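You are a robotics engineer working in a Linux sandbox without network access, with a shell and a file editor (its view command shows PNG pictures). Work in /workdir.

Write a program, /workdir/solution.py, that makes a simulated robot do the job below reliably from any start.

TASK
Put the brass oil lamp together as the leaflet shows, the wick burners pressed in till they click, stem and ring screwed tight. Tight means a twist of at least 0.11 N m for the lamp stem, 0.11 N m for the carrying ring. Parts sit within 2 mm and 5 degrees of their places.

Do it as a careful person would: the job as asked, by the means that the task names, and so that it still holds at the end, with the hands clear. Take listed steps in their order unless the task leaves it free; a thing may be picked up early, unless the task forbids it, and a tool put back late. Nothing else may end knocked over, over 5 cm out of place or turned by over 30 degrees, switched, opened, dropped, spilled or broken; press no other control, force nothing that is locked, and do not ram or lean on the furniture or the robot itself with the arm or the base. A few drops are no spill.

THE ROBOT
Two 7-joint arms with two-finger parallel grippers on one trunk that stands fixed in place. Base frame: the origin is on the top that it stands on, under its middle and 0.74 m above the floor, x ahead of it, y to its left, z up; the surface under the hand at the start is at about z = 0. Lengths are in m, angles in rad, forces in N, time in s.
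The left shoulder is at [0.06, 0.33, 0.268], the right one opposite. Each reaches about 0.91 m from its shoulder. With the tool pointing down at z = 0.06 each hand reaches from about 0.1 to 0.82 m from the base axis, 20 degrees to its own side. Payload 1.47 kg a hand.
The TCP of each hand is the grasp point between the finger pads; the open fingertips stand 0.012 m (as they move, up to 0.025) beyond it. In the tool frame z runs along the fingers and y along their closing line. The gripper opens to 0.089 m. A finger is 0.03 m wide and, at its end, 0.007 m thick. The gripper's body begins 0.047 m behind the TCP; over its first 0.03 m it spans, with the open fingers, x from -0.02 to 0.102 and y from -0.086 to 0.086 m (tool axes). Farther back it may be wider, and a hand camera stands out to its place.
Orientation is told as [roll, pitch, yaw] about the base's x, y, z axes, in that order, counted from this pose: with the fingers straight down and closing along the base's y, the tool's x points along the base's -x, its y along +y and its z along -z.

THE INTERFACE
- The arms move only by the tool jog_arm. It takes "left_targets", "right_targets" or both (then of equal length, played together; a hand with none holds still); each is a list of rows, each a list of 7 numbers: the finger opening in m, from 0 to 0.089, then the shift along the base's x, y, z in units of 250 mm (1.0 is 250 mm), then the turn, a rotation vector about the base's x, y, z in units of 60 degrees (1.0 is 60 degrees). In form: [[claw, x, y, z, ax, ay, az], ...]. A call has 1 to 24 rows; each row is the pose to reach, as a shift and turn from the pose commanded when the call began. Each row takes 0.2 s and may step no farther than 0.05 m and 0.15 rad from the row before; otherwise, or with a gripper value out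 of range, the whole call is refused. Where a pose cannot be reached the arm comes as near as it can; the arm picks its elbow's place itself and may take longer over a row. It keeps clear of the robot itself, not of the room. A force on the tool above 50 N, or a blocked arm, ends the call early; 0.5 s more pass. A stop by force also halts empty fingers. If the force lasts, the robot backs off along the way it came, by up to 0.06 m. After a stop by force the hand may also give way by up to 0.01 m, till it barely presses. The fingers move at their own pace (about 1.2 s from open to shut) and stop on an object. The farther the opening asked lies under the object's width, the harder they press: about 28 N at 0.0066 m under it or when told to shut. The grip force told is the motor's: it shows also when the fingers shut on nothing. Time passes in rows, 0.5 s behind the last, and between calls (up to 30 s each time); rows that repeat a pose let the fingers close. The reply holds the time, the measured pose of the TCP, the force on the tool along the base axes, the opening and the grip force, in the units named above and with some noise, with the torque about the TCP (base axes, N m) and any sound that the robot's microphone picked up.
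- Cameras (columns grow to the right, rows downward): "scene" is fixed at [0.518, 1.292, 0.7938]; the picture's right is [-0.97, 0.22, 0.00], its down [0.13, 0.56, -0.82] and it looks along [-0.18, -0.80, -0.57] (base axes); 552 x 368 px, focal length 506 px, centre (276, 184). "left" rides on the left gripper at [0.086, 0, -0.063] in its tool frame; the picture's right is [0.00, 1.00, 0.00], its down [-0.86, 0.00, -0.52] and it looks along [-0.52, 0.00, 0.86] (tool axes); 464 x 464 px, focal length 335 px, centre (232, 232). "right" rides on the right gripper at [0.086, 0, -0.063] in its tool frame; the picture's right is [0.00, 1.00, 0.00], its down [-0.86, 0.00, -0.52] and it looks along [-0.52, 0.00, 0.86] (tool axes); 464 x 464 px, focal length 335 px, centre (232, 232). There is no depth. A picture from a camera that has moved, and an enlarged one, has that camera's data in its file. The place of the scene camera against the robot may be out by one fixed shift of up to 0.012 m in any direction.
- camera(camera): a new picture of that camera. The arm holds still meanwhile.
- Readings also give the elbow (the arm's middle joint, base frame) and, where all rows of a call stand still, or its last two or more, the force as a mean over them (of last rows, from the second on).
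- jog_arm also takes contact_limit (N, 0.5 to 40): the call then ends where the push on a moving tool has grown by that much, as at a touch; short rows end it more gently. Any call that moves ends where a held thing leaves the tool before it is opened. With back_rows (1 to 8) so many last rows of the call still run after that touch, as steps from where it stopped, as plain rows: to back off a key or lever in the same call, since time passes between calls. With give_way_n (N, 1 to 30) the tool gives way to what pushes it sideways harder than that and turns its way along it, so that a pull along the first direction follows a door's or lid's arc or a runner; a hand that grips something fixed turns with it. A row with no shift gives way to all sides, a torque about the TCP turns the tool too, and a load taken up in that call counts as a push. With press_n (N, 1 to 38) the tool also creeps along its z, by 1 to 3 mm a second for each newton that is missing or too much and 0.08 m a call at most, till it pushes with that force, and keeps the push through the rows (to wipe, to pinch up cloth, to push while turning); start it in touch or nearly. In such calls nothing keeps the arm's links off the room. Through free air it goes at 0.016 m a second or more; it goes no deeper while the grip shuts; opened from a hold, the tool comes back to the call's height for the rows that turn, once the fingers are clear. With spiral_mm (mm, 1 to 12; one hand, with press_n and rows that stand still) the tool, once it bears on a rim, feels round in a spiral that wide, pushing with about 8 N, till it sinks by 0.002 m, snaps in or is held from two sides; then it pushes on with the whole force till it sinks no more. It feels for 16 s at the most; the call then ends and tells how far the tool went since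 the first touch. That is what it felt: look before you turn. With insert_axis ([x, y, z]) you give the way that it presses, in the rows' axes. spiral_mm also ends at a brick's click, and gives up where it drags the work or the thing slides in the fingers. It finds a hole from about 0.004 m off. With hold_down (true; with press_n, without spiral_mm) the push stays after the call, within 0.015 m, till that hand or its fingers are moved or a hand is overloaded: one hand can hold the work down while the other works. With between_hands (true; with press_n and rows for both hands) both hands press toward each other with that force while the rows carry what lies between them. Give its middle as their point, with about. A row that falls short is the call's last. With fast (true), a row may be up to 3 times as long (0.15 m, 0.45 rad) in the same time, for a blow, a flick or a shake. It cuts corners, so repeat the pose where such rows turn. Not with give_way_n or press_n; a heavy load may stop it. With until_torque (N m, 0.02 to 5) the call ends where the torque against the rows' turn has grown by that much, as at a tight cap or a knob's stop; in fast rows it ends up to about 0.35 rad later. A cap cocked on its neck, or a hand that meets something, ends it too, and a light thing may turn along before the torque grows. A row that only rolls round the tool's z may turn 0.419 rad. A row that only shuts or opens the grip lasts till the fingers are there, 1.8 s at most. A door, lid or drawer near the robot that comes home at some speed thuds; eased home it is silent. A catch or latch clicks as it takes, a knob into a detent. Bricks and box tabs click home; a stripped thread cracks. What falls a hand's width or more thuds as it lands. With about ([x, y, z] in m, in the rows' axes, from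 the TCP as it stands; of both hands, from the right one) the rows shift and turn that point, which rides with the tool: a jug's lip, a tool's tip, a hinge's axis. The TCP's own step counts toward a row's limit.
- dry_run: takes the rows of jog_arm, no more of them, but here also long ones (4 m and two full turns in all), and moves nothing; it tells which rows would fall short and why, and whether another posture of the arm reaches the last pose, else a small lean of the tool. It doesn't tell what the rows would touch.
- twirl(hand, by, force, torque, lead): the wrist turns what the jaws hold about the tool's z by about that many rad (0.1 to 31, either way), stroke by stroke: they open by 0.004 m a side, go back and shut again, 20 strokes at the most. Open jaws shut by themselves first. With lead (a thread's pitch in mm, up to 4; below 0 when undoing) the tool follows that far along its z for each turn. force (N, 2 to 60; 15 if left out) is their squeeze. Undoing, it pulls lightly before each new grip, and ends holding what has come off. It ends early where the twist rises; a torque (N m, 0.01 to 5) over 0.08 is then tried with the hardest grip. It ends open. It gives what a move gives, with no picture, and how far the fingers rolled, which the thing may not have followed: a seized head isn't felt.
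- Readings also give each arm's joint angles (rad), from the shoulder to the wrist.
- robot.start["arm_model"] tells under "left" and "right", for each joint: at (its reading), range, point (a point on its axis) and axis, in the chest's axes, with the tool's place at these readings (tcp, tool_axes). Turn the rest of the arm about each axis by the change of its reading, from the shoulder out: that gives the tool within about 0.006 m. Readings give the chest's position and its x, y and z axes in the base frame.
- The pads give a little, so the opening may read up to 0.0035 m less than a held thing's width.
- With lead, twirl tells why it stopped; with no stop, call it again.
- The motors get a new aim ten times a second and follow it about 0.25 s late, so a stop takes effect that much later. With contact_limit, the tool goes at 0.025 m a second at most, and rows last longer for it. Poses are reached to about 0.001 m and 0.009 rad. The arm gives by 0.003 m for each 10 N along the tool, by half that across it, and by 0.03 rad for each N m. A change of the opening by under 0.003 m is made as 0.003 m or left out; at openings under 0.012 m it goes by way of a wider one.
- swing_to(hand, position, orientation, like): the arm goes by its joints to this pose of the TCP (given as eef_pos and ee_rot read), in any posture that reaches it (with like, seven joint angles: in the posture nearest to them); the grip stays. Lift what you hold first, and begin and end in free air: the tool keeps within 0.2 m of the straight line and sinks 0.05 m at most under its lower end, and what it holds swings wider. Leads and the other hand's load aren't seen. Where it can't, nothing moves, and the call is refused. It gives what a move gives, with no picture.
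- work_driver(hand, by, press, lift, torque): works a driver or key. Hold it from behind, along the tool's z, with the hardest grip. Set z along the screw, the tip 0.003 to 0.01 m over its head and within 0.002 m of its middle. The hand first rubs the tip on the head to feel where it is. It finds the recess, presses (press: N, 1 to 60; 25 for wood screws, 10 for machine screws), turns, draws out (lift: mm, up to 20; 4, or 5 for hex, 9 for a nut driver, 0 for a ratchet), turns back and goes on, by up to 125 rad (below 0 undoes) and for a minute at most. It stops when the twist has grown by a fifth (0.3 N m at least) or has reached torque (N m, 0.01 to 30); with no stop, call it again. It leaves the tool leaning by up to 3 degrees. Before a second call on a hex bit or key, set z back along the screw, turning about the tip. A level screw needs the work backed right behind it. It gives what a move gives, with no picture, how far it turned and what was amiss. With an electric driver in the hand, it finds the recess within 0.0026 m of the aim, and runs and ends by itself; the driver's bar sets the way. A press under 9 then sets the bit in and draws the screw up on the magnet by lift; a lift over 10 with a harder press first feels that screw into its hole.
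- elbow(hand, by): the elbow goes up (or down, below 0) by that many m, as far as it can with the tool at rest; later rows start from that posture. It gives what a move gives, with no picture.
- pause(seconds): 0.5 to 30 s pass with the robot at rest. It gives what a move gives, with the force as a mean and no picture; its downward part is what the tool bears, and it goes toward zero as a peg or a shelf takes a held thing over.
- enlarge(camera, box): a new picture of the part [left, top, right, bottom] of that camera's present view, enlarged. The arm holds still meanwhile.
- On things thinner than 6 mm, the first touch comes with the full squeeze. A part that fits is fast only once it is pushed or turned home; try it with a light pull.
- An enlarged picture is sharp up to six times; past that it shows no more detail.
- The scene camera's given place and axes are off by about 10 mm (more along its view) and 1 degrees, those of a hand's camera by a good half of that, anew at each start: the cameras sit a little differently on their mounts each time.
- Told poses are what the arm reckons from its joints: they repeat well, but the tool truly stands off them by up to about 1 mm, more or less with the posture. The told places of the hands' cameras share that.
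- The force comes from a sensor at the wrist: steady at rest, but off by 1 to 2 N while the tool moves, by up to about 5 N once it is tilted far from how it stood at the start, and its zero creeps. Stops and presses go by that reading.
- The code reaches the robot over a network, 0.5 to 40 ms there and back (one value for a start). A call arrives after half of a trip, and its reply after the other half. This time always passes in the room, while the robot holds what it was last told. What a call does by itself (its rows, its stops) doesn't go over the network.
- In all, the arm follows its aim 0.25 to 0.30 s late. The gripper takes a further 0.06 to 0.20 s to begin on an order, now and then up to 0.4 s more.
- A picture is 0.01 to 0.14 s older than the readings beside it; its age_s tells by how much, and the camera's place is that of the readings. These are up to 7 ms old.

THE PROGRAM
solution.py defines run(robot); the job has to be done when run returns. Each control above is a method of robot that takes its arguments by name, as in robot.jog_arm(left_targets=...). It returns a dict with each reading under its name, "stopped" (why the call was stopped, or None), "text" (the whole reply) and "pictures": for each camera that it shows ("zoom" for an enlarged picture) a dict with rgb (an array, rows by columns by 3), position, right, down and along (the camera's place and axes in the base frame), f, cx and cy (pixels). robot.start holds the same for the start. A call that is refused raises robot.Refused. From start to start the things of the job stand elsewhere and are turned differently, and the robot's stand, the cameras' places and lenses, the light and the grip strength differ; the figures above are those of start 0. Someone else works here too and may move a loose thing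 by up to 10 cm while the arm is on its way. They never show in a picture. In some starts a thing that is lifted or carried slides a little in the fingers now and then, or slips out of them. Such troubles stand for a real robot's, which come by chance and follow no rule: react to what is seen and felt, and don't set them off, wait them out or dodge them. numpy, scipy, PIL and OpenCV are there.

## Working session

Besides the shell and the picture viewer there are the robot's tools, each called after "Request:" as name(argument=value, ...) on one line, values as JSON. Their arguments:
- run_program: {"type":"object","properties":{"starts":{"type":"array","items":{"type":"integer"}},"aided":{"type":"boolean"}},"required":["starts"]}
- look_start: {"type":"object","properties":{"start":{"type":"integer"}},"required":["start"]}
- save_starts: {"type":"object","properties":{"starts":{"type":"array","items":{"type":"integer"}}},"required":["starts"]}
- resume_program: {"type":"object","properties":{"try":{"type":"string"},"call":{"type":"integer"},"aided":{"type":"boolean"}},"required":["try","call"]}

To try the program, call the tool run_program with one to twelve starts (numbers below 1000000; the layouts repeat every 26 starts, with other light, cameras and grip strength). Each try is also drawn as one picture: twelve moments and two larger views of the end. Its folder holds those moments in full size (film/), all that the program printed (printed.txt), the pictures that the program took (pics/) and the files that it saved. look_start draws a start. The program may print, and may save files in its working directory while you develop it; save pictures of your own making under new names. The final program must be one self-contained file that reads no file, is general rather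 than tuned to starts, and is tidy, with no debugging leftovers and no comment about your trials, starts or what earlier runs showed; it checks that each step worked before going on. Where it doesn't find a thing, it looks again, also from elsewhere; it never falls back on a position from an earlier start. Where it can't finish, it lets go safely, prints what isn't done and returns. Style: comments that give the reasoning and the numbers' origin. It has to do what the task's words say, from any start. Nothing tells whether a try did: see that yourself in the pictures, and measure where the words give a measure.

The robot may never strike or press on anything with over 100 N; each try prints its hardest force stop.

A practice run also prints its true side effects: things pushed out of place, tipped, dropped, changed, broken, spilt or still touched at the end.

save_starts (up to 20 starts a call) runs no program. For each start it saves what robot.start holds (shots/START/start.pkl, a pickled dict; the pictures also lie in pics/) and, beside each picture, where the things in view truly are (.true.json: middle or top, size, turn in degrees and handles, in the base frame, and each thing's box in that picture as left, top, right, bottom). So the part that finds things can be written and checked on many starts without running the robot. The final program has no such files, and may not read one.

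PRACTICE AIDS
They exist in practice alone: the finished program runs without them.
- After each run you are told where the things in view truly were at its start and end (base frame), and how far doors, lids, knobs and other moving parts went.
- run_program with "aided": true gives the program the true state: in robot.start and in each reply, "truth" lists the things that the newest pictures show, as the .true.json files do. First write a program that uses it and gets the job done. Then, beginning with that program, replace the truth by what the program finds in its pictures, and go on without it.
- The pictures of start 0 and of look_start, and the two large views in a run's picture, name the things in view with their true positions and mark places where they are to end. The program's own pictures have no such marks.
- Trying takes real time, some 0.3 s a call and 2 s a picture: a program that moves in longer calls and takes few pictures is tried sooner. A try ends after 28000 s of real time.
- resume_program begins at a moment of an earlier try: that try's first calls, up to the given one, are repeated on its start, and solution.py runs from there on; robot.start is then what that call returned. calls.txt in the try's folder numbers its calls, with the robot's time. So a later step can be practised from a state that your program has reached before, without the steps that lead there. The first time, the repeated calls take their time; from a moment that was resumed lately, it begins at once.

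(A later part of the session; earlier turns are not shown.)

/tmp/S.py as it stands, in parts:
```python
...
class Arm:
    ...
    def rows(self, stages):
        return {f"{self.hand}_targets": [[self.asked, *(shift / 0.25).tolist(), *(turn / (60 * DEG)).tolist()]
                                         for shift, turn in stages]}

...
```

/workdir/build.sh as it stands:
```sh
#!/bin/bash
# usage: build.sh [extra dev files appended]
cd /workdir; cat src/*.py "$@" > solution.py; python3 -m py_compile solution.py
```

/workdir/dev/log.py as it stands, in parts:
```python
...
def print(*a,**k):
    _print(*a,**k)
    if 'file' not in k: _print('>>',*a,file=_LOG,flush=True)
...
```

```bash
cd /workdir && cat src/30_arm.py src/40_world.py; cat dev/sw.py; grep -n "REFUSED" runs/04[12]*/log.txt | cut -c1-260
```

```text
# ---------------------------------------------------------------- arm model

def chain(link, a, b, radius, count):
    return [(link, *point, radius) for point in np.linspace(a, b, count)]


# Balls that cover the links as they show in the scene pictures: (joints that move the
# ball, x, y, z from the shoulder with all readings at zero, radius).
ARM_BALLS = np.array(
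    chain(0, (0, 0, -0.11), (0, 0, -0.065), 0.051, 2)
    + chain(1, (0, 0, 0), (0, -0.06, 0), 0.062, 2)
    + chain(2, (0, -0.06, 0.06), (0, -0.05, 0.11), 0.058, 2)
    + chain(2, (0, 0, 0.12), (0, 0, 0.19), 0.056, 2)
    + chain(3, (0.025, 0, 0.245), (0.052, 0, 0.293), 0.058, 2)
    + chain(4, (0.052, 0.065, 0.293), (-0.025, 0.06, 0.38), 0.054, 3)
    + chain(4, (-0.025, 0.01, 0.41), (-0.025, 0, 0.47), 0.052, 2)
    + chain(5, (-0.025, 0.025, 0.51), (-0.025, 0.05, 0.635), 0.048, 4)
    + chain(6, (-0.025, 0, 0.635), (-0.1, 0, 0.66), 0.052, 3)
    + chain(6, (-0.101, 0, 0.71), (-0.101, 0, 0.71), 0.046, 1))


class Kinematics:
    """One arm's joints as screws, taken from the start's arm model."""

    def __init__(self, model, chest):
        points = np.array(model["point"] + [model["tcp"]]) + chest
        axes = unit(np.array(model["axis"] + model["tool_axes"]))
        for i, reading in enumerate(model["at"]):
            R = rot(-axes[i] * reading)
            points[i + 1:] = (points[i + 1:] - points[i]) @ R.T + points[i]
            axes[i + 1:] = axes[i + 1:] @ R.T
        self.points, self.axes = points, axes
        self.shoulder = points[0]
        self.tool = frame(rot(rotvec(axes[7:].T)), points[7])
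        self.low, self.high = np.array(model["range"]).T
        self.cross = [np.cross(np.eye(3), a) for a in axes[:7]]
        self.sense = axes[0, 2]
        # A stock of easy postures with the hand low over the table, to start searches from.
        q = np.random.default_rng(0).uniform(self.low, self.high, (50000, 7)) * (0, 1, 1, 1, 1, 1, 0)
        q = np.vstack([q * (1, 1, share, 1, 1, 1, 1) for share in (1, 0.5, -0.4)])
        q = np.vstack([self.usable(batch) for batch in np.array_split(q, 30)])
        headings, rest = self.bearing(self.tool_pose(q))
        q[:, 0] = -self.sense * headings
        self.stock, self.stock_index = q, cKDTree(rest)

    def usable(self, q):
        links = self.links(q)
        T, elbow = links[:, 7] @ self.tool, self.elbow(links)[:, 2]
        q = q[(T[:, 2, 2] < 0.3) & (T[:, 2, 3] > -0.06) & (T[:, 2, 3] < elbow + 0.03) & (elbow > 0.2)]
        return q[self.strain(q) < 1.1]

    def links(self, q):
        """For n postures, the motion of each link from its zero pose: n x 8 x 4 x 4."""
        q = np.atleast_2d(q)
        out = np.tile(np.eye(4), (len(q), 8, 1, 1))
        step = out[:, 0].copy()
        for i, K in enumerate(self.cross):
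            angle = q[:, i, None, None]
            R = np.eye(3) + np.sin(angle) * K + (1 - np.cos(angle)) * (K @ K)
            step[:, :3, :3], step[:, :3, 3] = R, self.points[i] - R @ self.points[i]
            out[:, i + 1] = out[:, i] @ step
        return out

    def tool_pose(self, q):
        return self.links(q)[:, 7] @ self.tool

    def balls(self, links):
        at_zero = ARM_BALLS[:, 1:] * [1, np.sign(self.shoulder[1]), 1, 1] + np.r_[self.shoulder, 0]
        return riding(links[:, ARM_BALLS[:, 0].astype(int)], at_zero)

    def elbow(self, links):
        return links[:, 3, :3] @ np.r_[self.points[3], 1]

    def jacobian(self, links):
        """Tool speed for each joint's speed; turns are weighed with a 0.3 m lever."""
        R, p = links[:, :7, :3, :3], links[:, :7, :3, 3]
        axes = np.einsum("njab,jb->nja", R, self.axes[:7])
        points = np.einsum("njab,jb->nja", R, self.points[:7]) + p
        tcp = (links[:, 7] @ self.tool)[:, None, :3, 3]
        return np.concatenate([np.cross(axes, tcp - points), 0.3 * axes], 2).transpose(0, 2, 1)

    def solve(self, goals, seeds, rounds):
        """Damped least squares from each seed to its goal: the postures, and which arrived."""
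        q = np.atleast_2d(seeds).astype(float)
        goals = np.broadcast_to(goals, (len(q), 4, 4))
        busy = np.arange(len(q))
        for _ in range(rounds):
            links = self.links(q[busy])
            T, goal = links[:, 7] @ self.tool, goals[busy]
            error = np.c_[goal[:, :3, 3] - T[:, :3, 3],
                          0.3 * rotvec(goal[:, :3, :3] @ T[:, :3, :3].transpose(0, 2, 1))]
            far = norm(error) > 1e-4
            busy, error = busy[far], error[far]
            if not len(busy):
                break
            J = self.jacobian(links[far])
            damping = (1e-5 + 0.02 * norm(error) ** 2)[:, None, None] * np.eye(6)
            step = (J.transpose(0, 2, 1) @ np.linalg.solve(J @ J.transpose(0, 2, 1) + damping, error[..., None]))[..., 0]
            q[busy] += step / np.maximum(1, np.abs(step).max(1) / 0.7)[:, None]
        arrived = np.ones(len(q), bool)
        arrived[busy] = False
        return q, arrived

    def bearing(self, tools):
        """Splits tool poses into the wrist's heading from the shoulder, and what neither the first
        nor the last joint changes."""
        wrist = tools[:, :3, 3] - 0.25 * tools[:, :3, 2] - self.shoulder
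        out, z = unit(wrist * (1, 1, 0)), 0.25 * tools[:, :3, 2]
        return heading(wrist.T), np.c_[norm(wrist[:, :2]), wrist[:, 2], (z * out).sum(1), np.cross(out, z)[:, 2], z[:, 2]]

    def postures(self, goals, present, count=16):
        """Postures for each goal, solved from the present one and from the nearest ones in stock.
        Gives the postures and the goal that each belongs to."""
        goals = np.array(goals)
        headings, rest = self.bearing(goals)
        seeds = self.stock[self.stock_index.query(rest, count)[1]]
        seeds[..., 0] += self.sense * headings[:, None]
        seeds[:, -1] = present
        owner = np.repeat(np.arange(len(goals)), count)
        seeds, goals = seeds.reshape(-1, 7), goals[owner]
        offset = self.tool_pose(seeds)[:, :3, :3].transpose(0, 2, 1) @ goals[:, :3, :3]
        seeds[:, 6] += self.sense * np.arctan2(offset[:, 1, 0] - offset[:, 0, 1], offset[:, 0, 0] + offset[:, 1, 1])
        q, arrived = self.solve(goals, seeds, 12)
        centre = (self.low + self.high) / 2
        q = wrap(q - centre) + centre
        keep = arrived & (self.slack(q) > 0.05)
        return q[keep], owner[keep]

    def slack(self, q):
        return np.minimum(q - self.low, self.high - q).min(-1)

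    def oddness(self, q):
        """A mild cost for leaving the usual way to stand, with the elbow up and the wrist bent down."""
        return 1.5 * np.maximum(0, 0.45 - self.elbow(self.links(q))[:, 2]) + 0.3 * ramp(np.abs(q[:, [2, 4]]), 1.4, 2.4).sum(1)

    def strain(self, q):
        """0 for an easy posture; 1 at 0.1 rad from a joint's end, or close to a singularity."""
        least = np.linalg.svd(self.jacobian(self.links(q)), compute_uv=False)[:, -1]
        return np.hypot(np.maximum(0, 0.4 - self.slack(q)) / 0.3, np.maximum(0, 0.09 - least) / 0.05)


def fingertip(opening):
    """How far the fingertips stand beyond the TCP: they swing on 55 mm links, from 12 mm
    when open to 25 mm at most."""
    return np.sqrt(0.055 ** 2 - (opening / 2 - 0.009) ** 2) - 0.030


def hand_boxes(opening, shut_to=None):
    """The gripper as boxes (low corner, high corner) in the tool frame, measured from pictures
    taken by the other hand.  With shut_to they cover the fingers' way to that opening."""
    inner, half = (opening if shut_to is None else shut_to) / 2, opening / 2
    tip, short = max(fingertip(opening), fingertip(2 * inner)), fingertip(opening)
    finger = [[(-0.015, inner, short - 0.041), (0.015, half + 0.007, tip)],
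              [(-0.009, inner + 0.007, short - 0.041), (0.009, half + 0.015, tip - 0.009)],
              [(-0.014, inner + 0.003, short - 0.055), (0.014, half + 0.024, tip - 0.040)],
              [(-0.014, 0.008 + 0.4 * inner, -0.078), (0.014, min(half + 0.053, 0.087), tip - 0.053)]]
    other = [[(a[0], -b[1], a[2]), (b[0], -a[1], b[2])] for a, b in finger]
    body = [[(-0.024, -0.053, -0.080), (0.024, 0.053, -0.047)],
            [(-0.039, -0.053, -0.160), (0.039, 0.053, -0.080)],
            [(-0.057, -0.030, -0.121), (-0.030, 0.030, -0.081)],   # the box opposite the camera
            [(0.075, -0.014, -0.100), (0.112, 0.014, -0.064)],     # the camera
            [(0.035, -0.006, -0.135), (0.080, 0.006, -0.090)]]     # its bracket
    return np.array(finger + other + body)


def box_corners(box):
    return np.array(list(itertools.product(*box.T)))


def box_distance(boxes, points):
    """Least distance of the points from the boxes; below 0 inside."""
    if not len(points):
        return 1.0
    out = np.maximum(boxes[:, None, 0] - points, points - boxes[:, None, 1])
    return (norm(np.maximum(out, 0)) + np.minimum(out.max(-1), 0)).min()


def box_entry(box, eye, rays):
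    """How far along each ray from the eye the box begins, in ray lengths; infinite for a miss."""
    ends = (box - eye)[:, None] / np.where(np.abs(rays) < 1e-9, 1e-9, rays)
    enter, leave = ends.min(0).max(1), ends.max(0).min(1)
    return np.where((enter < leave) & (enter > 0), enter, np.inf)


def hand_balls(opening):
    """A coarser cover of the gripper, for travel: (x, y, z, radius) in the tool frame."""
    half = opening / 2
    fingers = [(0, s * y, z, r) for s in (-1, 1) for y, z, r in
               ((half + 0.004, 0.008, 0.021), (half + 0.01, -0.02, 0.02), (half + 0.027, -0.05, 0.024))]
    body = [(0, y, z, r) for y in (-0.022, 0.022) for z, r in ((-0.075, 0.038), (-0.125, 0.044))]
    return np.array(fingers + body + [(-0.035, 0, -0.1, 0.036), (0.094, 0, -0.082, 0.024), (0.06, 0, -0.11, 0.02)])


def guard_balls(opening):
    """The wider cover that the robot keeps off its own body, to about 8 mm, as probed with dry_run."""
    fingers = [(0, s * y, z, r) for s in (-1, 1) for y, z, r in ((opening / 2 + 0.02, -0.003, 0.042), (0.07, -0.033, 0.04))]
    return np.array(fingers + [(-0.005, 0, -0.096, 0.069), (0.086, 0, -0.096, 0.048)])


def riding(T, balls):
    """The balls moved by each of n sets of poses (n x 1 or n x one for each ball): n x balls x 4."""
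    centres = (T[..., :3, :3] * balls[:, None, :3]).sum(-1) + T[..., :3, 3]
    return np.concatenate([centres, np.broadcast_to(balls[:, 3:], centres[..., :1].shape)], -1)


def ball_gaps(sets, others):
    """Least gap between each of n sets of balls and other balls (the same for all, or n sets)."""
    a, b = sets[..., :3], others[..., :3]
    squares = (a ** 2).sum(-1)[..., None] + (b ** 2).sum(-1)[..., None, :] - 2 * a @ b.swapaxes(-1, -2)
    return (np.sqrt(np.maximum(squares, 0)) - sets[..., 3:] - others[..., None, :, 3]).min((-1, -2))


# ---------------------------------------------------------------- what stands in the way

def bar(back, half_width, fronts):
    """A block along x, from (x of its front, height) pairs."""
    return slices("steel", [np.array([(x, -half_width, z), (x, half_width, z), (back, half_width, z), (back, -half_width, z)])
                            for x, z in fronts])


# The robot's fixed parts, measured from pictures: the mast of the camera post as balls (x, y, z, radius),
# the socket and clamp that it stands in, and an arm's base with its cable plugs.
POST = np.array([(*p, 0.026) for p in np.linspace((-0.01, 0, 0.1), (-0.15, 0, 0.7), 18)] + [(-0.14, 0, 0.77, 0.08)])
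POST_BASE = lathe("steel", [(50, 0), (50, 45), (36, 75)]) + bar(-130, 26, [(55, 45), (82, 106)])
ARM_BASE = lathe("steel", [(63, 0), (63, 8), (49, 135)]) + bar(-100, 25, [(-40, 10), (-40, 50)])


class World:
    """Where the parts and the furniture were last seen."""

    def __init__(self, bases):
        self.poses = {}                        # parts that are not in a hand
        self.bases = bases                     # where the arms stand on the table
        self.stand = POST_BASE + [piece for base in bases for piece in placed(ARM_BASE, frame(p=base))]
        self.stand_points = thinned(np.vstack([skin(points, 4 * MM) for _, points in self.stand]), 3 * MM)
        self.columns = np.array([(*base[:2], z, 0.046) for base in bases for z in np.arange(0, 0.21, 0.025)])
        self.furniture = self.stand_points     # joined by points on the leaflet and the boards
        self.leaflet = None
        self.boards = []
        self.top = None                        # map of the table top
        self.wall = (EX, 0.62)                 # (normal, distance), until the leaflet is seen
        self._tree = (None, None)

    def pieces(self, without=()):
        return [piece for name, T in self.poses.items() if name not in without for piece in placed(KIT[name].pieces, T)]

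    def points(self, near, without=()):
        """Points on everything that a hand at this place could touch, dense where its fingers are."""
        clouds = [apply(T, KIT[name].cloud) for name, T in self.poses.items() if name not in without]
        return graded(np.vstack(clouds + [self.furniture]), near)

    def tree(self):
        key = (len(self.furniture), [(name, T.tobytes()) for name, T in self.poses.items()])
        if key != self._tree[0]:
            clouds = [apply(T, KIT[name].sparse) for name, T in self.poses.items()]
            self._tree = (key, cKDTree(thinned(np.vstack(clouds + [self.furniture, -EZ]), 0.007)))
        return self._tree[1]

    def distance(self, sets):
        """Least gap between each set of balls and the parts, furniture, table and wall."""
        things = self.tree().query(sets[..., :3], distance_upper_bound=0.11)[0]
        return np.minimum((np.minimum(things, sets[..., 2]) - sets[..., 3]).min(1), self.wall_distance(sets))

    def wall_distance(self, sets):
        """Strings of chillies and garlic hang on it from 0.68 m upward, and stand out by 0.12 m."""
        hung = 0.12 * ramp(sets[..., 2] + sets[..., 3], 0.58, 0.7)
        return (self.wall[1] - hung - sets @ np.r_[self.wall[0], 1]).min(1)


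def graded(points, near):
    away = norm(points - near)
    return np.vstack([points[away < 0.025], thinned(points[(away >= 0.025) & (away < 0.06)], 3 * MM),
                      thinned(points[(away >= 0.06) & (away < 0.26)], 6 * MM)])


def hand_gap(tool, boxes, points):
    """Finer than World.distance, for work close to things: the gripper's gap to the points."""
    close = inside(apply(inv(tool), points), boxes[:, 0].min(0) - 0.012, boxes[:, 1].max(0) + 0.012)
    return min(box_distance(boxes, close), 0.012)

import sys,pickle,glob;sys.path.insert(0,'/tmp')
from S import *
np.set_printoptions(precision=2,suppress=True,linewidth=220)
rows=[]
for f in sorted(glob.glob('/workdir/runs/%s*/swings.pkl'%sys.argv[1])):
    m,ch,SW=pickle.load(open(f,'rb'))
    K={h:Kinematics(m[h],np.array(ch)) for h in HANDS}
    for s in SW:
        if s['control']!='swing_to':continue
        k=s['k']=K[s['hand']];s['ok']=K['left' if s['hand']=='right' else 'right'];s['run']=f.split('/')[-2]
        s['dq']=np.abs(s['q1']-s['like']).max() if s['q1'] is not None else 9
        rows.append(s)
from PIL import Image,ImageDraw
def pts(k,q):
    L=k.links(q)[0];return np.array([apply(L[i],k.points[i]) for i in range(8)])
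for s in rows:
    k=s['k'];P=pts(k,s['like']);s['sg']=sg=np.sign(k.shoulder[1])
    s['bad']=s['q1'] is None or norm(pts(k,s['q1'])[3]-P[3])>0.03 or s['dq']>1
    s['P']=P*(1,sg,1);s['T']=k.tool_pose(s['like'])[0]
    U,sv,V=np.linalg.svd(k.jacobian(k.links(s['like']))[0]);s['null']=V[-1];s['sv']=sv[-1]
def scat(fs,rs=None):
    rs=sorted(rs or rows,key=lambda s:s['bad'])
    im=Image.new('RGB',(1500,500*((len(fs)+2)//3)),'white');d=ImageDraw.Draw(im)
    for i,(n,f) in enumerate(fs.items()):
        v=np.array([f(s) for s in rs]);lo,hi=v.min(0),v.max(0);ox,oy=i%3*500,i//3*500
        d.rectangle((ox+10,oy+20,ox+490,oy+490),outline='gray');d.text((ox+10,oy+5),f'{n} x{lo[0]:.2f}..{hi[0]:.2f} y{lo[1]:.2f}..{hi[1]:.2f}',fill='black')
        for s,(a,b) in zip(rs,(v-lo)/(hi-lo)):
            x,y=ox+10+a*480,oy+490-b*470;d.ellipse((x-2,y-2,x+2,y+2),fill='red' if s['bad'] else 'blue')
    im.save('/tmp/m.png')
runs/041_start104/log.txt:569:500 l swing_to REFUSED the left arm refused swing_to: it found no way there; nothing moved [-0.4493 -0.9925  0.7721  2.7116 -0.6929  0.0452  1.7182] [-0.394 -1.415  1.131  2.564 -1.925 -0.869  2.286]
runs/041_start105/log.txt:97:91 r swing_to REFUSED the right arm refused swing_to: it found no way there; nothing moved [0.8481 0.2627 0.2686 2.0326 0.1984 1.1125 0.4548] [ 1.264  0.311  0.459  1.927 -0.276  1.454 -0.176]
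runs/041_start105/log.txt:279:254 l swing_to REFUSED the left arm refused swing_to: it found no way there; nothing moved [-0.832  -0.3245 -0.454   2.6855  1.0065  0.0835  0.657 ] [-0.681  0.384  0.12   2.517  2.449 -1.25   0.244]
runs/041_start105/log.txt:281:255 l swing_to REFUSED the left arm refused swing_to: it found no way there; nothing moved [-0.832  -0.3245 -0.454   2.6855  1.0065  0.0835  0.657 ] [-0.82   0.028 -0.105  2.602  1.724 -0.583  0.454]
runs/041_start105/log.txt:845:696 r swing_to REFUSED the right arm refused swing_to: it found no way there; nothing moved [ 0.3759 -0.4906  0.4118  1.9151  0.6066  1.3916 -1.5242] [-0.295  0.349  1.6    2.051  0.044  1.735 -1.887]
runs/041_start105/log.txt:846:696 r swing_to REFUSED the right arm refused swing_to: it found no way there; nothing moved [ 0.0404 -0.0708  1.0059  1.983   0.3253  1.5633 -1.7056] [-0.295  0.349  1.6    2.051  0.044  1.735 -1.887]
runs/041_start113/log.txt:658:549 l swing_to REFUSED the left arm refused swing_to: it found no way there; nothing moved [ 0.7765 -0.5806 -1.0751  2.4787  1.2076  0.4067 -0.2336] [ 0.946 -0.916 -1.279  2.611  1.902 -1.26  -1.08 ]
runs/041_start113/log.txt:660:550 l swing_to REFUSED the left arm refused swing_to: it found no way there; nothing moved [ 0.7765 -0.5806 -1.0751  2.4787  1.2076  0.4067 -0.2336] [ 0.822 -0.689 -1.159  2.539  1.604 -0.367 -0.679]
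runs/041_start116/log.txt:559:485 l swing_to REFUSED the left arm refused swing_to: it found no way there; nothing moved [-0.5026  0.5005  0.182   1.9707  1.0343  1.8757  0.6199] [-1.805 -0.688  0.133  2.101  0.086  1.724 -0.122]
runs/041_start116/log.txt:642:556 l swing_to REFUSED the left arm refused swing_to: it found no way there; nothing moved [ 1.3873 -0.7268 -0.8821  2.3967  1.0105  0.0958 -1.8603] [ 1.571 -1.005 -1.052  2.702  2.201 -1.143 -2.719]
runs/041_start116/log.txt:644:557 l swing_to REFUSED the left arm refused swing_to: it found no way there; nothing moved [ 1.3873 -0.7268 -0.8821  2.3967  1.0105  0.0958 -1.8603] [ 1.492 -0.878 -0.97   2.548  1.6   -0.541 -2.288]
runs/041_start116/log.txt:706:604 l swing_to REFUSED the left arm refused swing_to: it found no way there; nothing moved [ 0.6329 -0.1643 -0.7234  2.2142  1.6279  0.6632 -0.7562] [ 0.965 -0.84  -0.932  2.777  2.269 -1.014 -2.117]
runs/041_start116/log.txt:708:605 l swing_to REFUSED the left arm refused swing_to: it found no way there; nothing moved [ 0.6329 -0.1643 -0.7234  2.2142  1.6279  0.6632 -0.7562] [ 0.805 -0.496 -0.843  2.471  2.046 -0.175 -1.541]
runs/041_start120/log.txt:345:307 r swing_to REFUSED the right arm refused swing_to: it found no way there; nothing moved [ 1.3192  0.3223 -1.3759  2.1301  0.343   2.5994 -0.0296] [ 1.819  0.611 -1.791  2.522  0.771  0.937  2.616]
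runs/041_start120/log.txt:712:609 l swing_to REFUSED the left arm refused swing_to: it found no way there; nothing moved [-0.2604  0.5244  1.4084  1.9236  0.4483  1.1025  1.4289] [-0.815  0.564  1.044  2.073  0.237  1.061 -2.073]
runs/041_start126/log.txt:66:66 l swing_to REFUSED the left arm refused swing_to: it found no way there; nothing moved [-0.5976 -0.2851 -0.6283  2.0939 -0.4123  0.7685 -0.3894] [-1.215  0.6   -0.677  2.164 -0.192 -0.583 -0.183]
runs/041_start126/log.txt:68:67 l swing_to REFUSED the left arm refused swing_to: it found no way there; nothing moved [-0.5976 -0.2851 -0.6283  2.0939 -0.4123  0.7685 -0.3894] [-0.894  0.159 -0.667  2.129 -0.314  0.091 -0.274]
runs/041_start126/log.txt:70:68 l swing_to REFUSED the left arm refused swing_to: it found no way there; nothing moved [-0.5976 -0.2851 -0.6283  2.0939 -0.4123  0.7685 -0.3894] [-0.791 -0.061 -0.602  2.11  -0.347  0.429 -0.344]
runs/041_start126/log.txt:72:69 l swing_to REFUSED the left arm refused swing_to: it found no way there; nothing moved [-0.5976 -0.2851 -0.6283  2.0939 -0.4123  0.7685 -0.3894] [-0.756 -0.168 -0.557  2.105 -0.356  0.59  -0.38 ]
runs/041_start126/log.txt:74:70 l swing_to REFUSED the left arm refused swing_to: it found no way there; nothing moved [-0.5976 -0.2851 -0.6283  2.0939 -0.4123  0.7685 -0.3894] [-0.677 -0.227 -0.59   2.1   -0.391  0.679 -0.38 ]
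runs/041_start126/log.txt:75:70 l swing_to REFUSED the left arm refused swing_to: it found no way there; nothing moved [ 0.5973  0.0459 -1.4962  2.0803 -0.1001  1.1851 -0.3444] [-0.677 -0.227 -0.59   2.1   -0.391  0.679 -0.38 ]
runs/041_start126/log.txt:76:70 l swing_to REFUSED the left arm refused swing_to: it found no way there; nothing moved [-0.0398 -0.0905 -1.0431  2.0902 -0.2455  0.932  -0.3622] [-0.677 -0.227 -0.59   2.1   -0.391  0.679 -0.38 ]
runs/041_start126/log.txt:77:70 l swing_to REFUSED the left arm refused swing_to: it found no way there; nothing moved [-0.3584 -0.1588 -0.8166  2.0951 -0.3183  0.8055 -0.3711] [-0.677 -0.227 -0.59   2.1   -0.391  0.679 -0.38 ]
runs/041_start126/log.txt:78:70 l swing_to REFUSED the left arm refused swing_to: it found no way there; nothing moved [-0.5177 -0.1929 -0.7033  2.0975 -0.3546  0.7423 -0.3756] [-0.677 -0.227 -0.59   2.1   -0.391  0.679 -0.38 ]
runs/041_start126/log.txt:79:70 l swing_to REFUSED the left arm refused swing_to: it found no way there; nothing moved [-0.5974 -0.2099 -0.6466  2.0988 -0.3728  0.7106 -0.3778] [-0.677 -0.227 -0.59   2.1   -0.391  0.679 -0.38 ]
runs/041_start126/log.txt:85:75 l swing_to REFUSED the left arm refused swing_to: it found no way there; nothing moved [-0.6046 -0.2876 -0.6203  2.0929 -0.4103  0.771  -0.3949] [-1.229  0.595 -0.661  2.162 -0.188 -0.578 -0.194]
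runs/041_start126/log.txt:87:76 l swing_to REFUSED the left arm refused swing_to: it found no way there; nothing moved [-0.6046 -0.2876 -0.6203  2.0929 -0.4103  0.771  -0.3949] [-0.918  0.154 -0.639  2.126 -0.293  0.101 -0.297]
runs/041_start126/log.txt:89:77 l swing_to REFUSED the left arm refused swing_to: it found no way there; nothing moved [-0.6046 -0.2876 -0.6203  2.0929 -0.4103  0.771  -0.3949] [-0.817 -0.063 -0.578  2.11  -0.344  0.433 -0.356]
runs/041_start126/log.txt:91:78 l swing_to REFUSED the left arm refused swing_to: it found no way there; nothing moved [-0.6046 -0.2876 -0.6203  2.0929 -0.4103  0.771  -0.3949] [-0.71  -0.175 -0.602  2.101 -0.377  0.599 -0.374]
runs/041_start126/log.txt:93:79 l swing_to REFUSED the left arm refused swing_to: it found no way there; nothing moved [-0.6046 -0.2876 -0.6203  2.0929 -0.4103  0.771  -0.3949] [-0.695 -0.227 -0.579  2.1   -0.374  0.677 -0.398]
runs/041_start126/log.txt:381:327 l swing_to REFUSED the left arm refused swing_to: it found no way there; nothing moved [-0.2159  0.4475  0.828   1.4452 -0.6839  2.3534 -0.2354] [-0.525  0.688  1.442  2.203 -0.833  1.021 -2.377]
runs/041_start126/log.txt:532:453 r swing_to REFUSED the right arm refused swing_to: it found no way there; nothing moved [ 0.8692  0.0724  0.3383  2.0915  0.3178  0.9206 -0.9252] [ 1.051 -0.559  0.38   2.672 -0.389  0.248 -2.393]
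runs/041_start126/log.txt:647:554 r swing_to REFUSED the right arm refused swing_to: it found no way there; nothing moved [-0.3242 -1.2664  0.5923  2.1794  0.1071  2.5726 -0.4539] [ 0.323 -0.717  0.26   2.101  0.169  1.74  -0.236]
runs/041_start126/log.txt:649:555 r swing_to REFUSED the right arm refused swing_to: it found no way there; nothing moved [-0.3242 -1.2664  0.5923  2.1794  0.1071  2.5726 -0.4539] [ 0.005 -0.99   0.424  2.14   0.138  2.154 -0.342]
runs/041_start126/log.txt:651:556 r swing_to REFUSED the right arm refused swing_to: it found no way there; nothing moved [-0.3242 -1.2664  0.5923  2.1794  0.1071  2.5726 -0.4539] [-0.133 -1.119  0.501  2.161  0.124  2.36  -0.368]
runs/041_start126/log.txt:653:557 r swing_to REFUSED the right arm refused swing_to: it found no way there; nothing moved [-0.3242 -1.2664  0.5923  2.1794  0.1071  2.5726 -0.4539] [-0.19  -1.176  0.541  2.169  0.122  2.461 -0.367]
runs/041_start126/log.txt:655:558 r swing_to REFUSED the right arm refused swing_to: it found no way there; nothing moved [-0.3242 -1.2664  0.5923  2.1794  0.1071  2.5726 -0.4539] [-0.223 -1.201  0.559  2.176  0.126  2.512 -0.367]
runs/041_start129/log.txt:780:652 l swing_to REFUSED the left arm refused swing_to: it found no way there; nothing moved [ 1.872  -0.3275 -0.6085  2.3927 -1.2059  1.9394  2.5152] [ 1.635  0.108 -0.22   2.243  0.005  0.874 -0.159]
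runs/041_start129/log.txt:819:681 l swing_to REFUSED the left arm refused swing_to: it found no way there; nothing moved [ 1.1298 -0.0536 -0.6107  1.9995 -0.1106  2.1142  0.5655] [ 1.679 -0.291 -0.44   2.398 -1.18   1.883  2.501]
runs/042_start132/log.txt:900:734 r swing_to REFUSED the right arm refused swing_to: it found no way there; nothing moved [-2.2381  0.4905  1.7572  2.3839  0.8836  0.1557 -0.428 ] [-2.121  1.168  1.89   2.681  2.033 -1.346 -0.309]
runs/042_start132/log.txt:902:735 r swing_to REFUSED the right arm refused swing_to: it found no way there; nothing moved [-2.2381  0.4905  1.7572  2.3839  0.8836  0.1557 -0.428 ] [-2.183  0.805  1.824  2.531  1.471 -0.576 -0.37 ]
runs/042_start132/log.txt:906:738 r swing_to REFUSED the right arm refused swing_to: it found no way there; nothing moved [-2.3552 -0.1869  1.6243  2.0868 -0.2658  1.6575 -0.5471] [-2.285  0.202  1.689  2.244  0.237  0.89  -0.435]
runs/042_start132/log.txt:909:740 r swing_to REFUSED the right arm refused swing_to: it found no way there; nothing moved [-1.1028  0.5101  1.0617  2.3287  0.4032  1.9015  0.6147] [-2.342 -0.208  1.604  2.089 -0.253  1.653 -0.562]
runs/042_start132/log.txt:910:740 r swing_to REFUSED the right arm refused swing_to: it found no way there; nothing moved [-1.7224  0.1511  1.3329  2.2088  0.0751  1.7772  0.0263] [-2.342 -0.208  1.604  2.089 -0.253  1.653 -0.562]
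runs/042_start132/log.txt:1335:1086 r swing_to REFUSED the right arm refused swing_to: it found no way there; nothing moved [ 1.7582  0.007  -1.2117  2.0461 -0.0703  1.4622  1.1791] [ 1.897  0.653 -1.592  2.578 -0.058  1.14   2.166]
runs/042_start133/log.txt:500:444 l swing_to REFUSED the left arm refused swing_to: it found no way there; nothing moved [ 0.2267  0.1794  0.2009  1.9498 -0.4444  2.1774 -0.2649] [-0.34   0.386  1.491  2.299 -0.543  1.021 -2.244]
runs/042_start133/log.txt:585:517 r swing_to REFUSED the right arm refused swing_to: it found no way there; nothing moved [0.5826 0.5941 0.3687 1.8595 1.7304 1.1818 0.6504] [ 0.59   0.302  0.674  2.082  0.096  0.733 -1.283]
runs/042_start133/log.txt:670:588 l swing_to REFUSED the left arm refused swing_to: it found no way there; nothing moved [-0.389   0.41    1.2505  2.2475  0.7575  0.932  -0.1225] [-0.986  0.642  2.279  2.545  1.962 -0.318  0.019]
runs/042_start133/log.txt:671:588 l swing_to REFUSED the left arm refused swing_to: it found no way there; nothing moved [-0.6875  0.526   1.7647  2.3963  1.3598  0.307  -0.0518] [-0.986  0.642  2.279  2.545  1.962 -0.318  0.019]
runs/042_start137/log.txt:591:517 r swing_to REFUSED the right arm refused swing_to: it found no way there; nothing moved [ 1.857 -0.358 -0.639  2.621  0.353  0.508  1.977] [ 0.934  0.239  0.641  1.944 -0.166  1.014 -2.461]
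runs/042_start137/log.txt:594:519 r swing_to REFUSED the right arm refused swing_to: it found no way there; nothing moved [ 0.3495  0.2943  0.5977  1.7737  0.6191  1.0561 -2.6476] [ 1.861 -0.356 -0.642  2.618  0.354  0.513  1.974]
runs/042_start137/log.txt:982:878 r swing_to REFUSED the right arm refused swing_to: it found no way there; nothing moved [ 1.3788 -1.0484  0.7392  3.0421  0.2154  1.098  -2.2051] [ 1.253 -1.117  0.894  2.67   0.538  1.265 -2.169]
runs/042_start137/log.txt:984:879 r swing_to REFUSED the right arm refused swing_to: it found no way there; nothing moved [ 1.3788 -1.0484  0.7392  3.0421  0.2154  1.098  -2.2051] [ 1.288 -1.114  0.845  2.855  0.412  1.194 -2.22 ]
runs/042_start137/log.txt:986:880 r swing_to REFUSED the right arm refused swing_to: it found no way there; nothing moved [ 1.3788 -1.0484  0.7392  3.0421  0.2154  1.098  -2.2051] [ 1.326 -1.094  0.799  2.95   0.33   1.148 -2.225]
runs/042_start145/log.txt:320:288 l swing_to REFUSED the left arm refused swing_to: it found no way there; nothing moved [-0.6802 -0.3408  0.7671  2.0709  0.4113  1.9605  0.2731] [-2.464  0.717  1.464  2.48  -0.056  1.279 -2.225]
runs/042_start145/log.txt:321:288 l swing_to REFUSED the left arm refused swing_to: it found no way there; nothing moved [-1.5721  0.1881  1.1156  2.2755  0.1777  1.6197 -0.9759] [-2.464  0.717  1.464  2.48  -0.056  1.279 -2.225]
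runs/042_start145/log.txt:1064:881 r swing_to REFUSED the right arm refused swing_to: it found no way there; nothing moved [ 0.3209  0.0771 -0.1213  2.1423 -0.6312  0.1158  1.0644] [ 0.384  0.199 -0.421  2.794 -1.255 -0.887  0.237]
runs/042_start149/log.txt:648:569 r swing_to REFUSED the right arm refused swing_to: it found no way there; nothing moved [ 0.5444  0.5737  0.296   2.1129 -0.1938 -0.9699  2.2586] [ 0.607 -0.794  0.597  2.297 -0.45   1.122  0.531]
```

```bash
cd /workdir && cat dev/log.py | head -120; ./build.sh && cp solution.py /tmp/S.py; cat > /tmp/a.py <<'E'
import sys;sys.argv=['x','042_start149']
exec(open('/workdir/dev/sw.py').read())
for i,s in enumerate(rows):
    if s['bad']:
        for t in rows[i-1:i+1]:
            print(i,t['hand'],{k:v for k,v in t.items() if k in('q0','like','q1','dq','sv')}, 'elbow',t['P'][3],'tcp',t['T'][:3,3],'z',t['T'][:3,2])
        print()
print(rows[0].keys())
E
python3 /tmp/a.py
```

```text
# ---- dev logging
import time as _t
np.set_printoptions(precision=4,suppress=True,linewidth=200)
_LOG=open('log.txt','w');_N=[0];_T0=_t.time()
def dbg(*a):
    print(*a,file=_LOG,flush=True)
_print=print
def print(*a,**k):
    _print(*a,**k)
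    if 'file' not in k: _print('>>',*a,file=_LOG,flush=True)
_call=Arm.call;SW=[]
_STD=('mean force','clock','eef_pos','ee_rot','ft_force','moment','grip_width','finger_force','joint angles','elbow','chest ','joints allow')
def _lcall(self,control,**a):
    _N[0]+=1
    s={k:(v if not k.endswith('targets') else f"{len(v)}x w{v[-1][0]:.3f} {np.round(np.array(v[-1][1:4])*250,1)} {np.round(np.array(v[-1][4:])*60,1)}") for k,v in a.items() if k not in('like','position','orientation','hand','box','camera')}
    q0=self.q;c0=self.readings['clock']
    try:
        r=_call(self,control,**a)
        if control in('swing_to','jog_arm','elbow'): SW.append(dict(n=_N[0],control=control,hand=self.hand,q0=q0,like=np.array(a.get('like',0)),q1=self.q,oq=self.other.q,w=self.width,dt=self.readings['clock']-c0,stopped=r['stopped']))
    except Exception as e:
        SW.append(dict(n=_N[0],control=control,hand=self.hand,q0=q0,like=np.array(a.get('like',0)),q1=None,oq=self.other.q,w=self.width,why=str(e)))
        dbg(_N[0],self.hand[0],control,'REFUSED',e,np.array(a.get('like',0)),self.q);_N[0]-=1;raise
    ex=[l for l in r['text'].split('\n') if not any(k in l.split(':')[0] for k in _STD)]
    ex=[l.replace('the force on the tool changed by as much as was asked','CONTACT').replace('; the commanded pose is now the measured one','') for l in ex]
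    if control in('camera','enlarge'): dbg(f"#{_N[0]} {self.hand[0]} {control}");return r
    dq=f" dq{np.abs(self.q-a['like']).max():.2f}" if 'like' in a else ''
    dbg(f"#{_N[0]} t{self.readings['clock']:.0f}/{_t.time()-_T0:.0f} {self.hand[0]} {control}",*[v if k.endswith('targets') else f"{k}={np.round(v,3)}" for k,v in s.items()],'->',np.round(self.reading('eef_pos')*1000,1),'F',self.reading('ft_force'),'M',self.reading('moment'),f"w{self.width*1000:.1f}/{self.reading('finger_force'):.0f}N{dq}",*ex)
    return r
Arm.call=_lcall
_cwd=Arm.check_way
def _lcwd(s,*by):
    _N[0]+=1
    try: _cwd(s,*by)
    except NoWay: dbg(f'#{_N[0]} dry_run FALLS SHORT',np.round(by[-1][:3,3]*1e3));raise
Arm.check_way=_lcwd
def truth(robot,name=None):
    out={}
    for c in('scene','left','right'):
        _N[0]+=1
        for t in robot.camera(camera=c).get('truth',[]): out[t['name'],tuple(t['centre'])]=t
    o=[t for t in out.values() if name is None or t['name'] in name]
    dbg('TRUTH',[(t['name'],t['centre'],t['yaw'],t['tilt']) for t in o])
    return o
import pickle as _pk
_pinit=Picture.__init__;RAW=[]
def _lpinit(self,data,arm):
    _pinit(self,data,arm)
    self.raw=dict(rgb=np.array(data['rgb'],np.uint8),f=self.f,centre=self.centre,told=self.told,hand=arm.hand,tool=arm.pose,opening=arm.width,q=arm.q,n=_N[0],opose=arm.other.pose,owidth=arm.other.width,mount=arm.mount,white=arm.white,
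                  robot_balls=np.vstack([POST,arm.body()[:len(ARM_BALLS)],arm.other.body()]),truth=arm.readings.get('truth'))
    RAW.append(self.raw)
Picture.__init__=_lpinit
import sys as _sys,traceback as _tb
def _wrap(owner,name,show):
    f=getattr(owner,name) if owner else globals()[name]
    def g(*a,**k):
        t0=_t.process_time();r=f(*a,**k);dbg('  ::',name,show(r,*a),f'[{_t.process_time()-t0:.0f}s]');return r
    if owner: setattr(owner,name,g)
    else: globals()[name]=g
def _ps(T): return f"{np.round(T[:3,3]*1e3,1)} lean{lean(T)/DEG:.1f} yaw{heading(T[:3,0])/DEG:.1f}"
def _fs(f): return f"q{f.quality:.2f} {np.array(list(f.support.values()))} {_ps(f.pose)}"
def _plan(p,g,T,*a):
    n=g.name
    if not p: return n+' NONE'
    A=T@inv(p.grip);G=p.goal@inv(p.grip);h=p.hold
    return f"{n} c{p.cost:.1f} {p.arm.hand[0]} w{h.width*1e3:.0f}/{h.least*1e3:.0f} pitch {np.arcsin(A[2,0])/DEG:.0f}>{np.arcsin(G[2,0].clip(-1,1))/DEG:.0f} roll {np.arcsin(A[2,1])/DEG:.0f} {np.round(apply(p.grip,h.centre)[::2]*1e3)}"
_wrap(Grips,'plan',_plan)
_wrap(None,'recognise',lambda f,n,*a:n+' '+_fs(f))
FITS=[]
def _fg(f,sh,g,pics,*a):
    FITS.append(dict(name=sh.name,pose=f.pose,guess=g[0],others=f.others,stiffness=f.stiffness,pics=[p.raw['n'] for p in pics]));return f'F{len(FITS)-1} '+sh.name+' '+_fs(f)+f' moved {np.round(f.moved[:3]*1e3,1)} {np.round(f.moved[3:]/DEG,1)}'
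_wrap(None,'first_good',_fg)
_wrap(Scout,'measure',lambda T,s,*a:_ps(T)+' lamp '+_ps(s.world.poses[a[4]]))
_wrap(Job,'inspect',lambda h,*a:f'{h*1e3:.1f} mm high')
def checkpoint(job,label):
    w=dict(job.world.__dict__,_tree=(None,None))
    _pk.dump(dict(world=w,scout={k:v for k,v in job.scout.__dict__.items() if k not in('world','arms')},job={k:v for k,v in job.__dict__.items() if k not in('world','arms','scout','built')},arms=[{k:(tuple(v) if k=='load' and v else v) for k,v in a.__dict__.items() if k in('asked','at_work','load','parkings','mount','white','camera','f','size')} for a in job.arms],start={k:v for k,v in _START[0].items()},n=_N[0],readings={k:v for k,v in job.arms[0].readings.items() if k!='pictures'}),open(f'state_{_N[0]}.pkl','wb'))
    dbg('CHECKPOINT',label,_N[0])
_START=[None]
def restore(robot,path):
    import types
    s=_pk.load(open('/workdir/runs/'+path,'rb'));_START[0]=s['start']
    job=Job(types.SimpleNamespace(start=s['start']));job.world.__dict__.update(s['world']);job.scout.__dict__.update(s['scout']);job.built=job.scout.built;job.__dict__.update(s['job'])
    for a,d in zip(job.arms,s['arms']):
        a.__dict__.update(d);a.robot=robot;a.load=a.load and Load(*a.load);a.readings.update(robot.start)
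    _N[0]=s['n'];return job
def guarded(f):
    def run(robot):
        _START[0]=dict(robot.start)
        try: f(robot)
        except Exception: dbg(_tb.format_exc());_print('FAILED',_tb.format_exc()[-200:])
        finally: _pk.dump((_START[0]['arm_model'],_START[0]['chest position'],SW),open('swings.pkl','wb'));[_pk.dump(RAW[i:i+50],open(f'raw{i//50}.pkl','wb')) for i in range(0,len(RAW),50)];_pk.dump(FITS,open('fits.pkl','wb'))
    return run
def surveyed(robot):
    """A job with the stored survey of this start (0..25)."""
    LAY=_pk.load(open('/workdir/dev/layouts.pkl','rb'))
    s=min(LAY,key=lambda s:sum(norm(np.subtract(LAY[s]['start'][h+'_joint angles'],robot.start[h+'_joint angles'])) for h in HANDS));L=LAY[s]
    job=Job(robot);w=job.world;w.poses,w.leaflet,w.boards,w.top,w.wall=L['poses'],L['leaflet'],L['boards'],L['top'],L['wall']
    B=w.boards[0][1];w.wall=(B[:3,0],apply(B,BOARDS_TO_WALL*EX)@B[:3,0])
    f=L['furniture'];w.furniture=np.vstack([w.stand_points,f[cKDTree(w.stand_points).query(f)[0]>0.006]])
    for a,c in zip(job.arms,L['cams']): a.mount,a.white=c;a.jog((0.38-a.pose[2,3])*EZ,step=.03)
    for a in job.arms: a.choose_parkings()
    dbg('layout',s);return job,s
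69 right {'q0': array([ 0.46, -0.06,  0.11,  2.22,  1.03,  0.91,  1.33]), 'like': array([ 1.43, -0.02, -0.33,  2.22, -0.05,  0.94,  0.09]), 'q1': array([ 1.13, -0.02, -0.03,  2.22, -0.04,  0.95,  0.08]), 'dq': np.float64(0.3041301396179555), 'sv': np.float64(0.12285122940706844)} elbow [0.08 0.29 0.56] tcp [0.27 0.06 0.18] z [ 0.03 -0.02 -1.  ]
69 right {'q0': array([ 1.13, -0.02, -0.03,  2.22, -0.04,  0.95,  0.08]), 'like': array([ 2.4 ,  0.01, -0.77,  2.22, -1.13,  0.98, -1.15]), 'q1': array([ 1.34,  0.01,  0.3 ,  2.22, -1.14,  0.99, -1.16]), 'dq': np.float64(1.065260279235911), 'sv': np.float64(0.10959833917865312)} elbow [0.05 0.28 0.56] tcp [0.18 0.17 0.24] z [ 0.74  0.27 -0.62]

70 right {'q0': array([ 1.13, -0.02, -0.03,  2.22, -0.04,  0.95,  0.08]), 'like': array([ 2.4 ,  0.01, -0.77,  2.22, -1.13,  0.98, -1.15]), 'q1': array([ 1.34,  0.01,  0.3 ,  2.22, -1.14,  0.99, -1.16]), 'dq': np.float64(1.065260279235911), 'sv': np.float64(0.10959833917865312)} elbow [0.05 0.28 0.56] tcp [0.18 0.17 0.24] z [ 0.74  0.27 -0.62]
70 right {'q0': array([ 1.34,  0.01,  0.3 ,  2.22, -1.14,  0.99, -1.16]), 'like': array([ 2.4 ,  0.01, -0.77,  2.22, -1.13,  0.98, -1.15]), 'q1': array([ 1.33,  0.01,  0.3 ,  2.22, -1.13,  0.99, -1.15]), 'dq': np.float64(1.065260279235911), 'sv': np.float64(0.10959833917865312)} elbow [0.05 0.28 0.56] tcp [0.18 0.17 0.24] z [ 0.74  0.27 -0.62]

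71 right {'q0': array([ 1.34,  0.01,  0.3 ,  2.22, -1.14,  0.99, -1.16]), 'like': array([ 2.4 ,  0.01, -0.77,  2.22, -1.13,  0.98, -1.15]), 'q1': array([ 1.33,  0.01,  0.3 ,  2.22, -1.13,  0.99, -1.15]), 'dq': np.float64(1.065260279235911), 'sv': np.float64(0.10959833917865312)} elbow [0.05 0.28 0.56] tcp [0.18 0.17 0.24] z [ 0.74  0.27 -0.62]
71 right {'q0': array([ 1.33,  0.01,  0.3 ,  2.22, -1.13,  0.99, -1.15]), 'like': array([ 2.4 ,  0.01, -0.77,  2.22, -1.13,  0.98, -1.15]), 'q1': array([ 1.33,  0.01,  0.3 ,  2.22, -1.13,  0.99, -1.15]), 'dq': np.float64(1.065260279235911), 'sv': np.float64(0.10959833917865312)} elbow [0.05 0.28 0.56] tcp [0.18 0.17 0.24] z [ 0.74  0.27 -0.62]

72 right {'q0': array([ 1.33,  0.01,  0.3 ,  2.22, -1.13,  0.99, -1.15]), 'like': array([ 2.4 ,  0.01, -0.77,  2.22, -1.13,  0.98, -1.15]), 'q1': array([ 1.33,  0.01,  0.3 ,  2.22, -1.13,  0.99, -1.15]), 'dq': np.float64(1.065260279235911), 'sv': np.float64(0.10959833917865312)} elbow [0.05 0.28 0.56] tcp [0.18 0.17 0.24] z [ 0.74  0.27 -0.62]
72 right {'q0': array([ 1.33,  0.01,  0.3 ,  2.22, -1.13,  0.99, -1.15]), 'like': array([ 2.4 ,  0.01, -0.77,  2.22, -1.13,  0.98, -1.15]), 'q1': array([ 1.33,  0.01,  0.3 ,  2.22, -1.13,  0.99, -1.15]), 'dq': np.float64(1.065260279235911), 'sv': np.float64(0.10959833917865312)} elbow [0.05 0.28 0.56] tcp [0.18 0.17 0.24] z [ 0.74  0.27 -0.62]

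122 left {'q0': array([ 1.29, -0.38, -0.15,  2.44, -0.78,  1.41,  0.24]), 'like': array([ 1.56, -0.01, -0.16,  2.68, -1.02,  1.84, -0.4 ]), 'q1': array([ 1.37, -0.01,  0.02,  2.68, -1.01,  1.84, -0.4 ]), 'dq': np.float64(0.18448177430905724), 'sv': np.float64(0.13745844606282454)} elbow [0.07 0.28 0.56] tcp [0.3  0.21 0.22] z [0.71 0.71 0.  ]
122 right {'q0': array([-0.61, -1.16, -0.58,  2.03, -0.63,  2.11, -0.61]), 'like': array([-0.65, -1.48,  0.53,  2.97, -0.77,  2.02,  2.04]), 'q1': array([-0.43, -1.36,  0.41,  2.95, -0.81,  2.19,  2.21]), 'dq': np.float64(0.21188263787211975), 'sv': np.float64(0.09858211667521401)} elbow [-0.15  0.14  0.34] tcp [-0.01 -0.47  0.35] z [-0.82 -0.51 -0.26]

162 right {'q0': array([ 1.02,  0.12,  0.62,  2.3 , -0.3 ,  0.73, -0.29]), 'like': array([ 0.62, -0.79,  0.59,  2.3 , -0.46,  1.12,  0.53]), 'q1': array([ 0.61, -0.79,  0.6 ,  2.3 , -0.45,  1.12,  0.53]), 'dq': np.float64(0.010020432697725956), 'sv': np.float64(0.12658330493708925)} elbow [-0.1   0.41  0.51] tcp [ 0.25 -0.02  0.44] z [ 0.8   0.02 -0.6 ]
162 right {'q0': array([ 0.61, -0.79,  0.6 ,  2.3 , -0.45,  1.12,  0.53]), 'like': array([ 0.54,  0.57,  0.3 ,  2.11, -0.19, -0.97,  2.26]), 'q1': None, 'dq': 9, 'sv': np.float64(0.10387786611363638)} elbow [0.22 0.21 0.49] tcp [0.5  0.18 0.27] z [ 0.56  0.82 -0.11]

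164 right {'q0': array([ 0.61, -0.79,  0.6 ,  2.3 , -0.45,  1.12,  0.53]), 'like': array([ 0.58, -0.11,  0.45,  2.2 , -0.32,  0.08,  1.39]), 'q1': array([ 0.53, -0.11,  0.49,  2.21, -0.3 ,  0.07,  1.38]), 'dq': np.float64(0.04351753312295176), 'sv': np.float64(0.03168111808021568)} elbow [0.06 0.3  0.56] tcp [0.35 0.19 0.37] z [ 0.47  0.67 -0.57]
164 right {'q0': array([ 0.53, -0.11,  0.49,  2.21, -0.3 ,  0.07,  1.38]), 'like': array([ 0.54,  0.57,  0.3 ,  2.11, -0.19, -0.97,  2.26]), 'q1': array([-0.13,  1.18,  1.39,  2.13,  0.12, -0.93,  1.12]), 'dq': np.float64(1.1416455917461796), 'sv': np.float64(0.10387786611363638)} elbow [0.22 0.21 0.49] tcp [0.5  0.18 0.27] z [ 0.56  0.82 -0.11]

305 right {'q0': array([-0.39, -1.2 ,  0.55,  2.62, -0.44,  1.8 ,  1.9 ]), 'like': array([-0.32, -1.  ,  0.42,  2.86,  0.55,  1.01,  2.51]), 'q1': array([-0.34, -0.99,  0.42,  2.86,  0.56,  1.02,  2.5 ]), 'dq': np.float64(0.010650319799164587), 'sv': np.float64(0.13035050541388582)} elbow [-0.14  0.24  0.47] tcp [ 0.34 -0.28  0.21] z [ 0.27  0.1  -0.96]
305 right {'q0': array([-0.34, -0.99,  0.42,  2.86,  0.56,  1.02,  2.5 ]), 'like': array([-0.43, -1.4 ,  0.59,  2.68,  0.38,  1.09,  1.77]), 'q1': array([-0.28, -1.32,  0.53,  2.69,  0.2 ,  1.04,  1.92]), 'dq': np.float64(0.1733929102756276), 'sv': np.float64(0.14864910827682518)} elbow [-0.18  0.19  0.36] tcp [ 0.35 -0.27  0.36] z [ 0.59 -0.3  -0.75]

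dict_keys(['n', 'control', 'hand', 'q0', 'like', 'q1', 'oq', 'w', 'dt', 'stopped', 'k', 'ok', 'run', 'dq', 'sg', 'bad', 'P', 'T', 'null', 'sv'])
```

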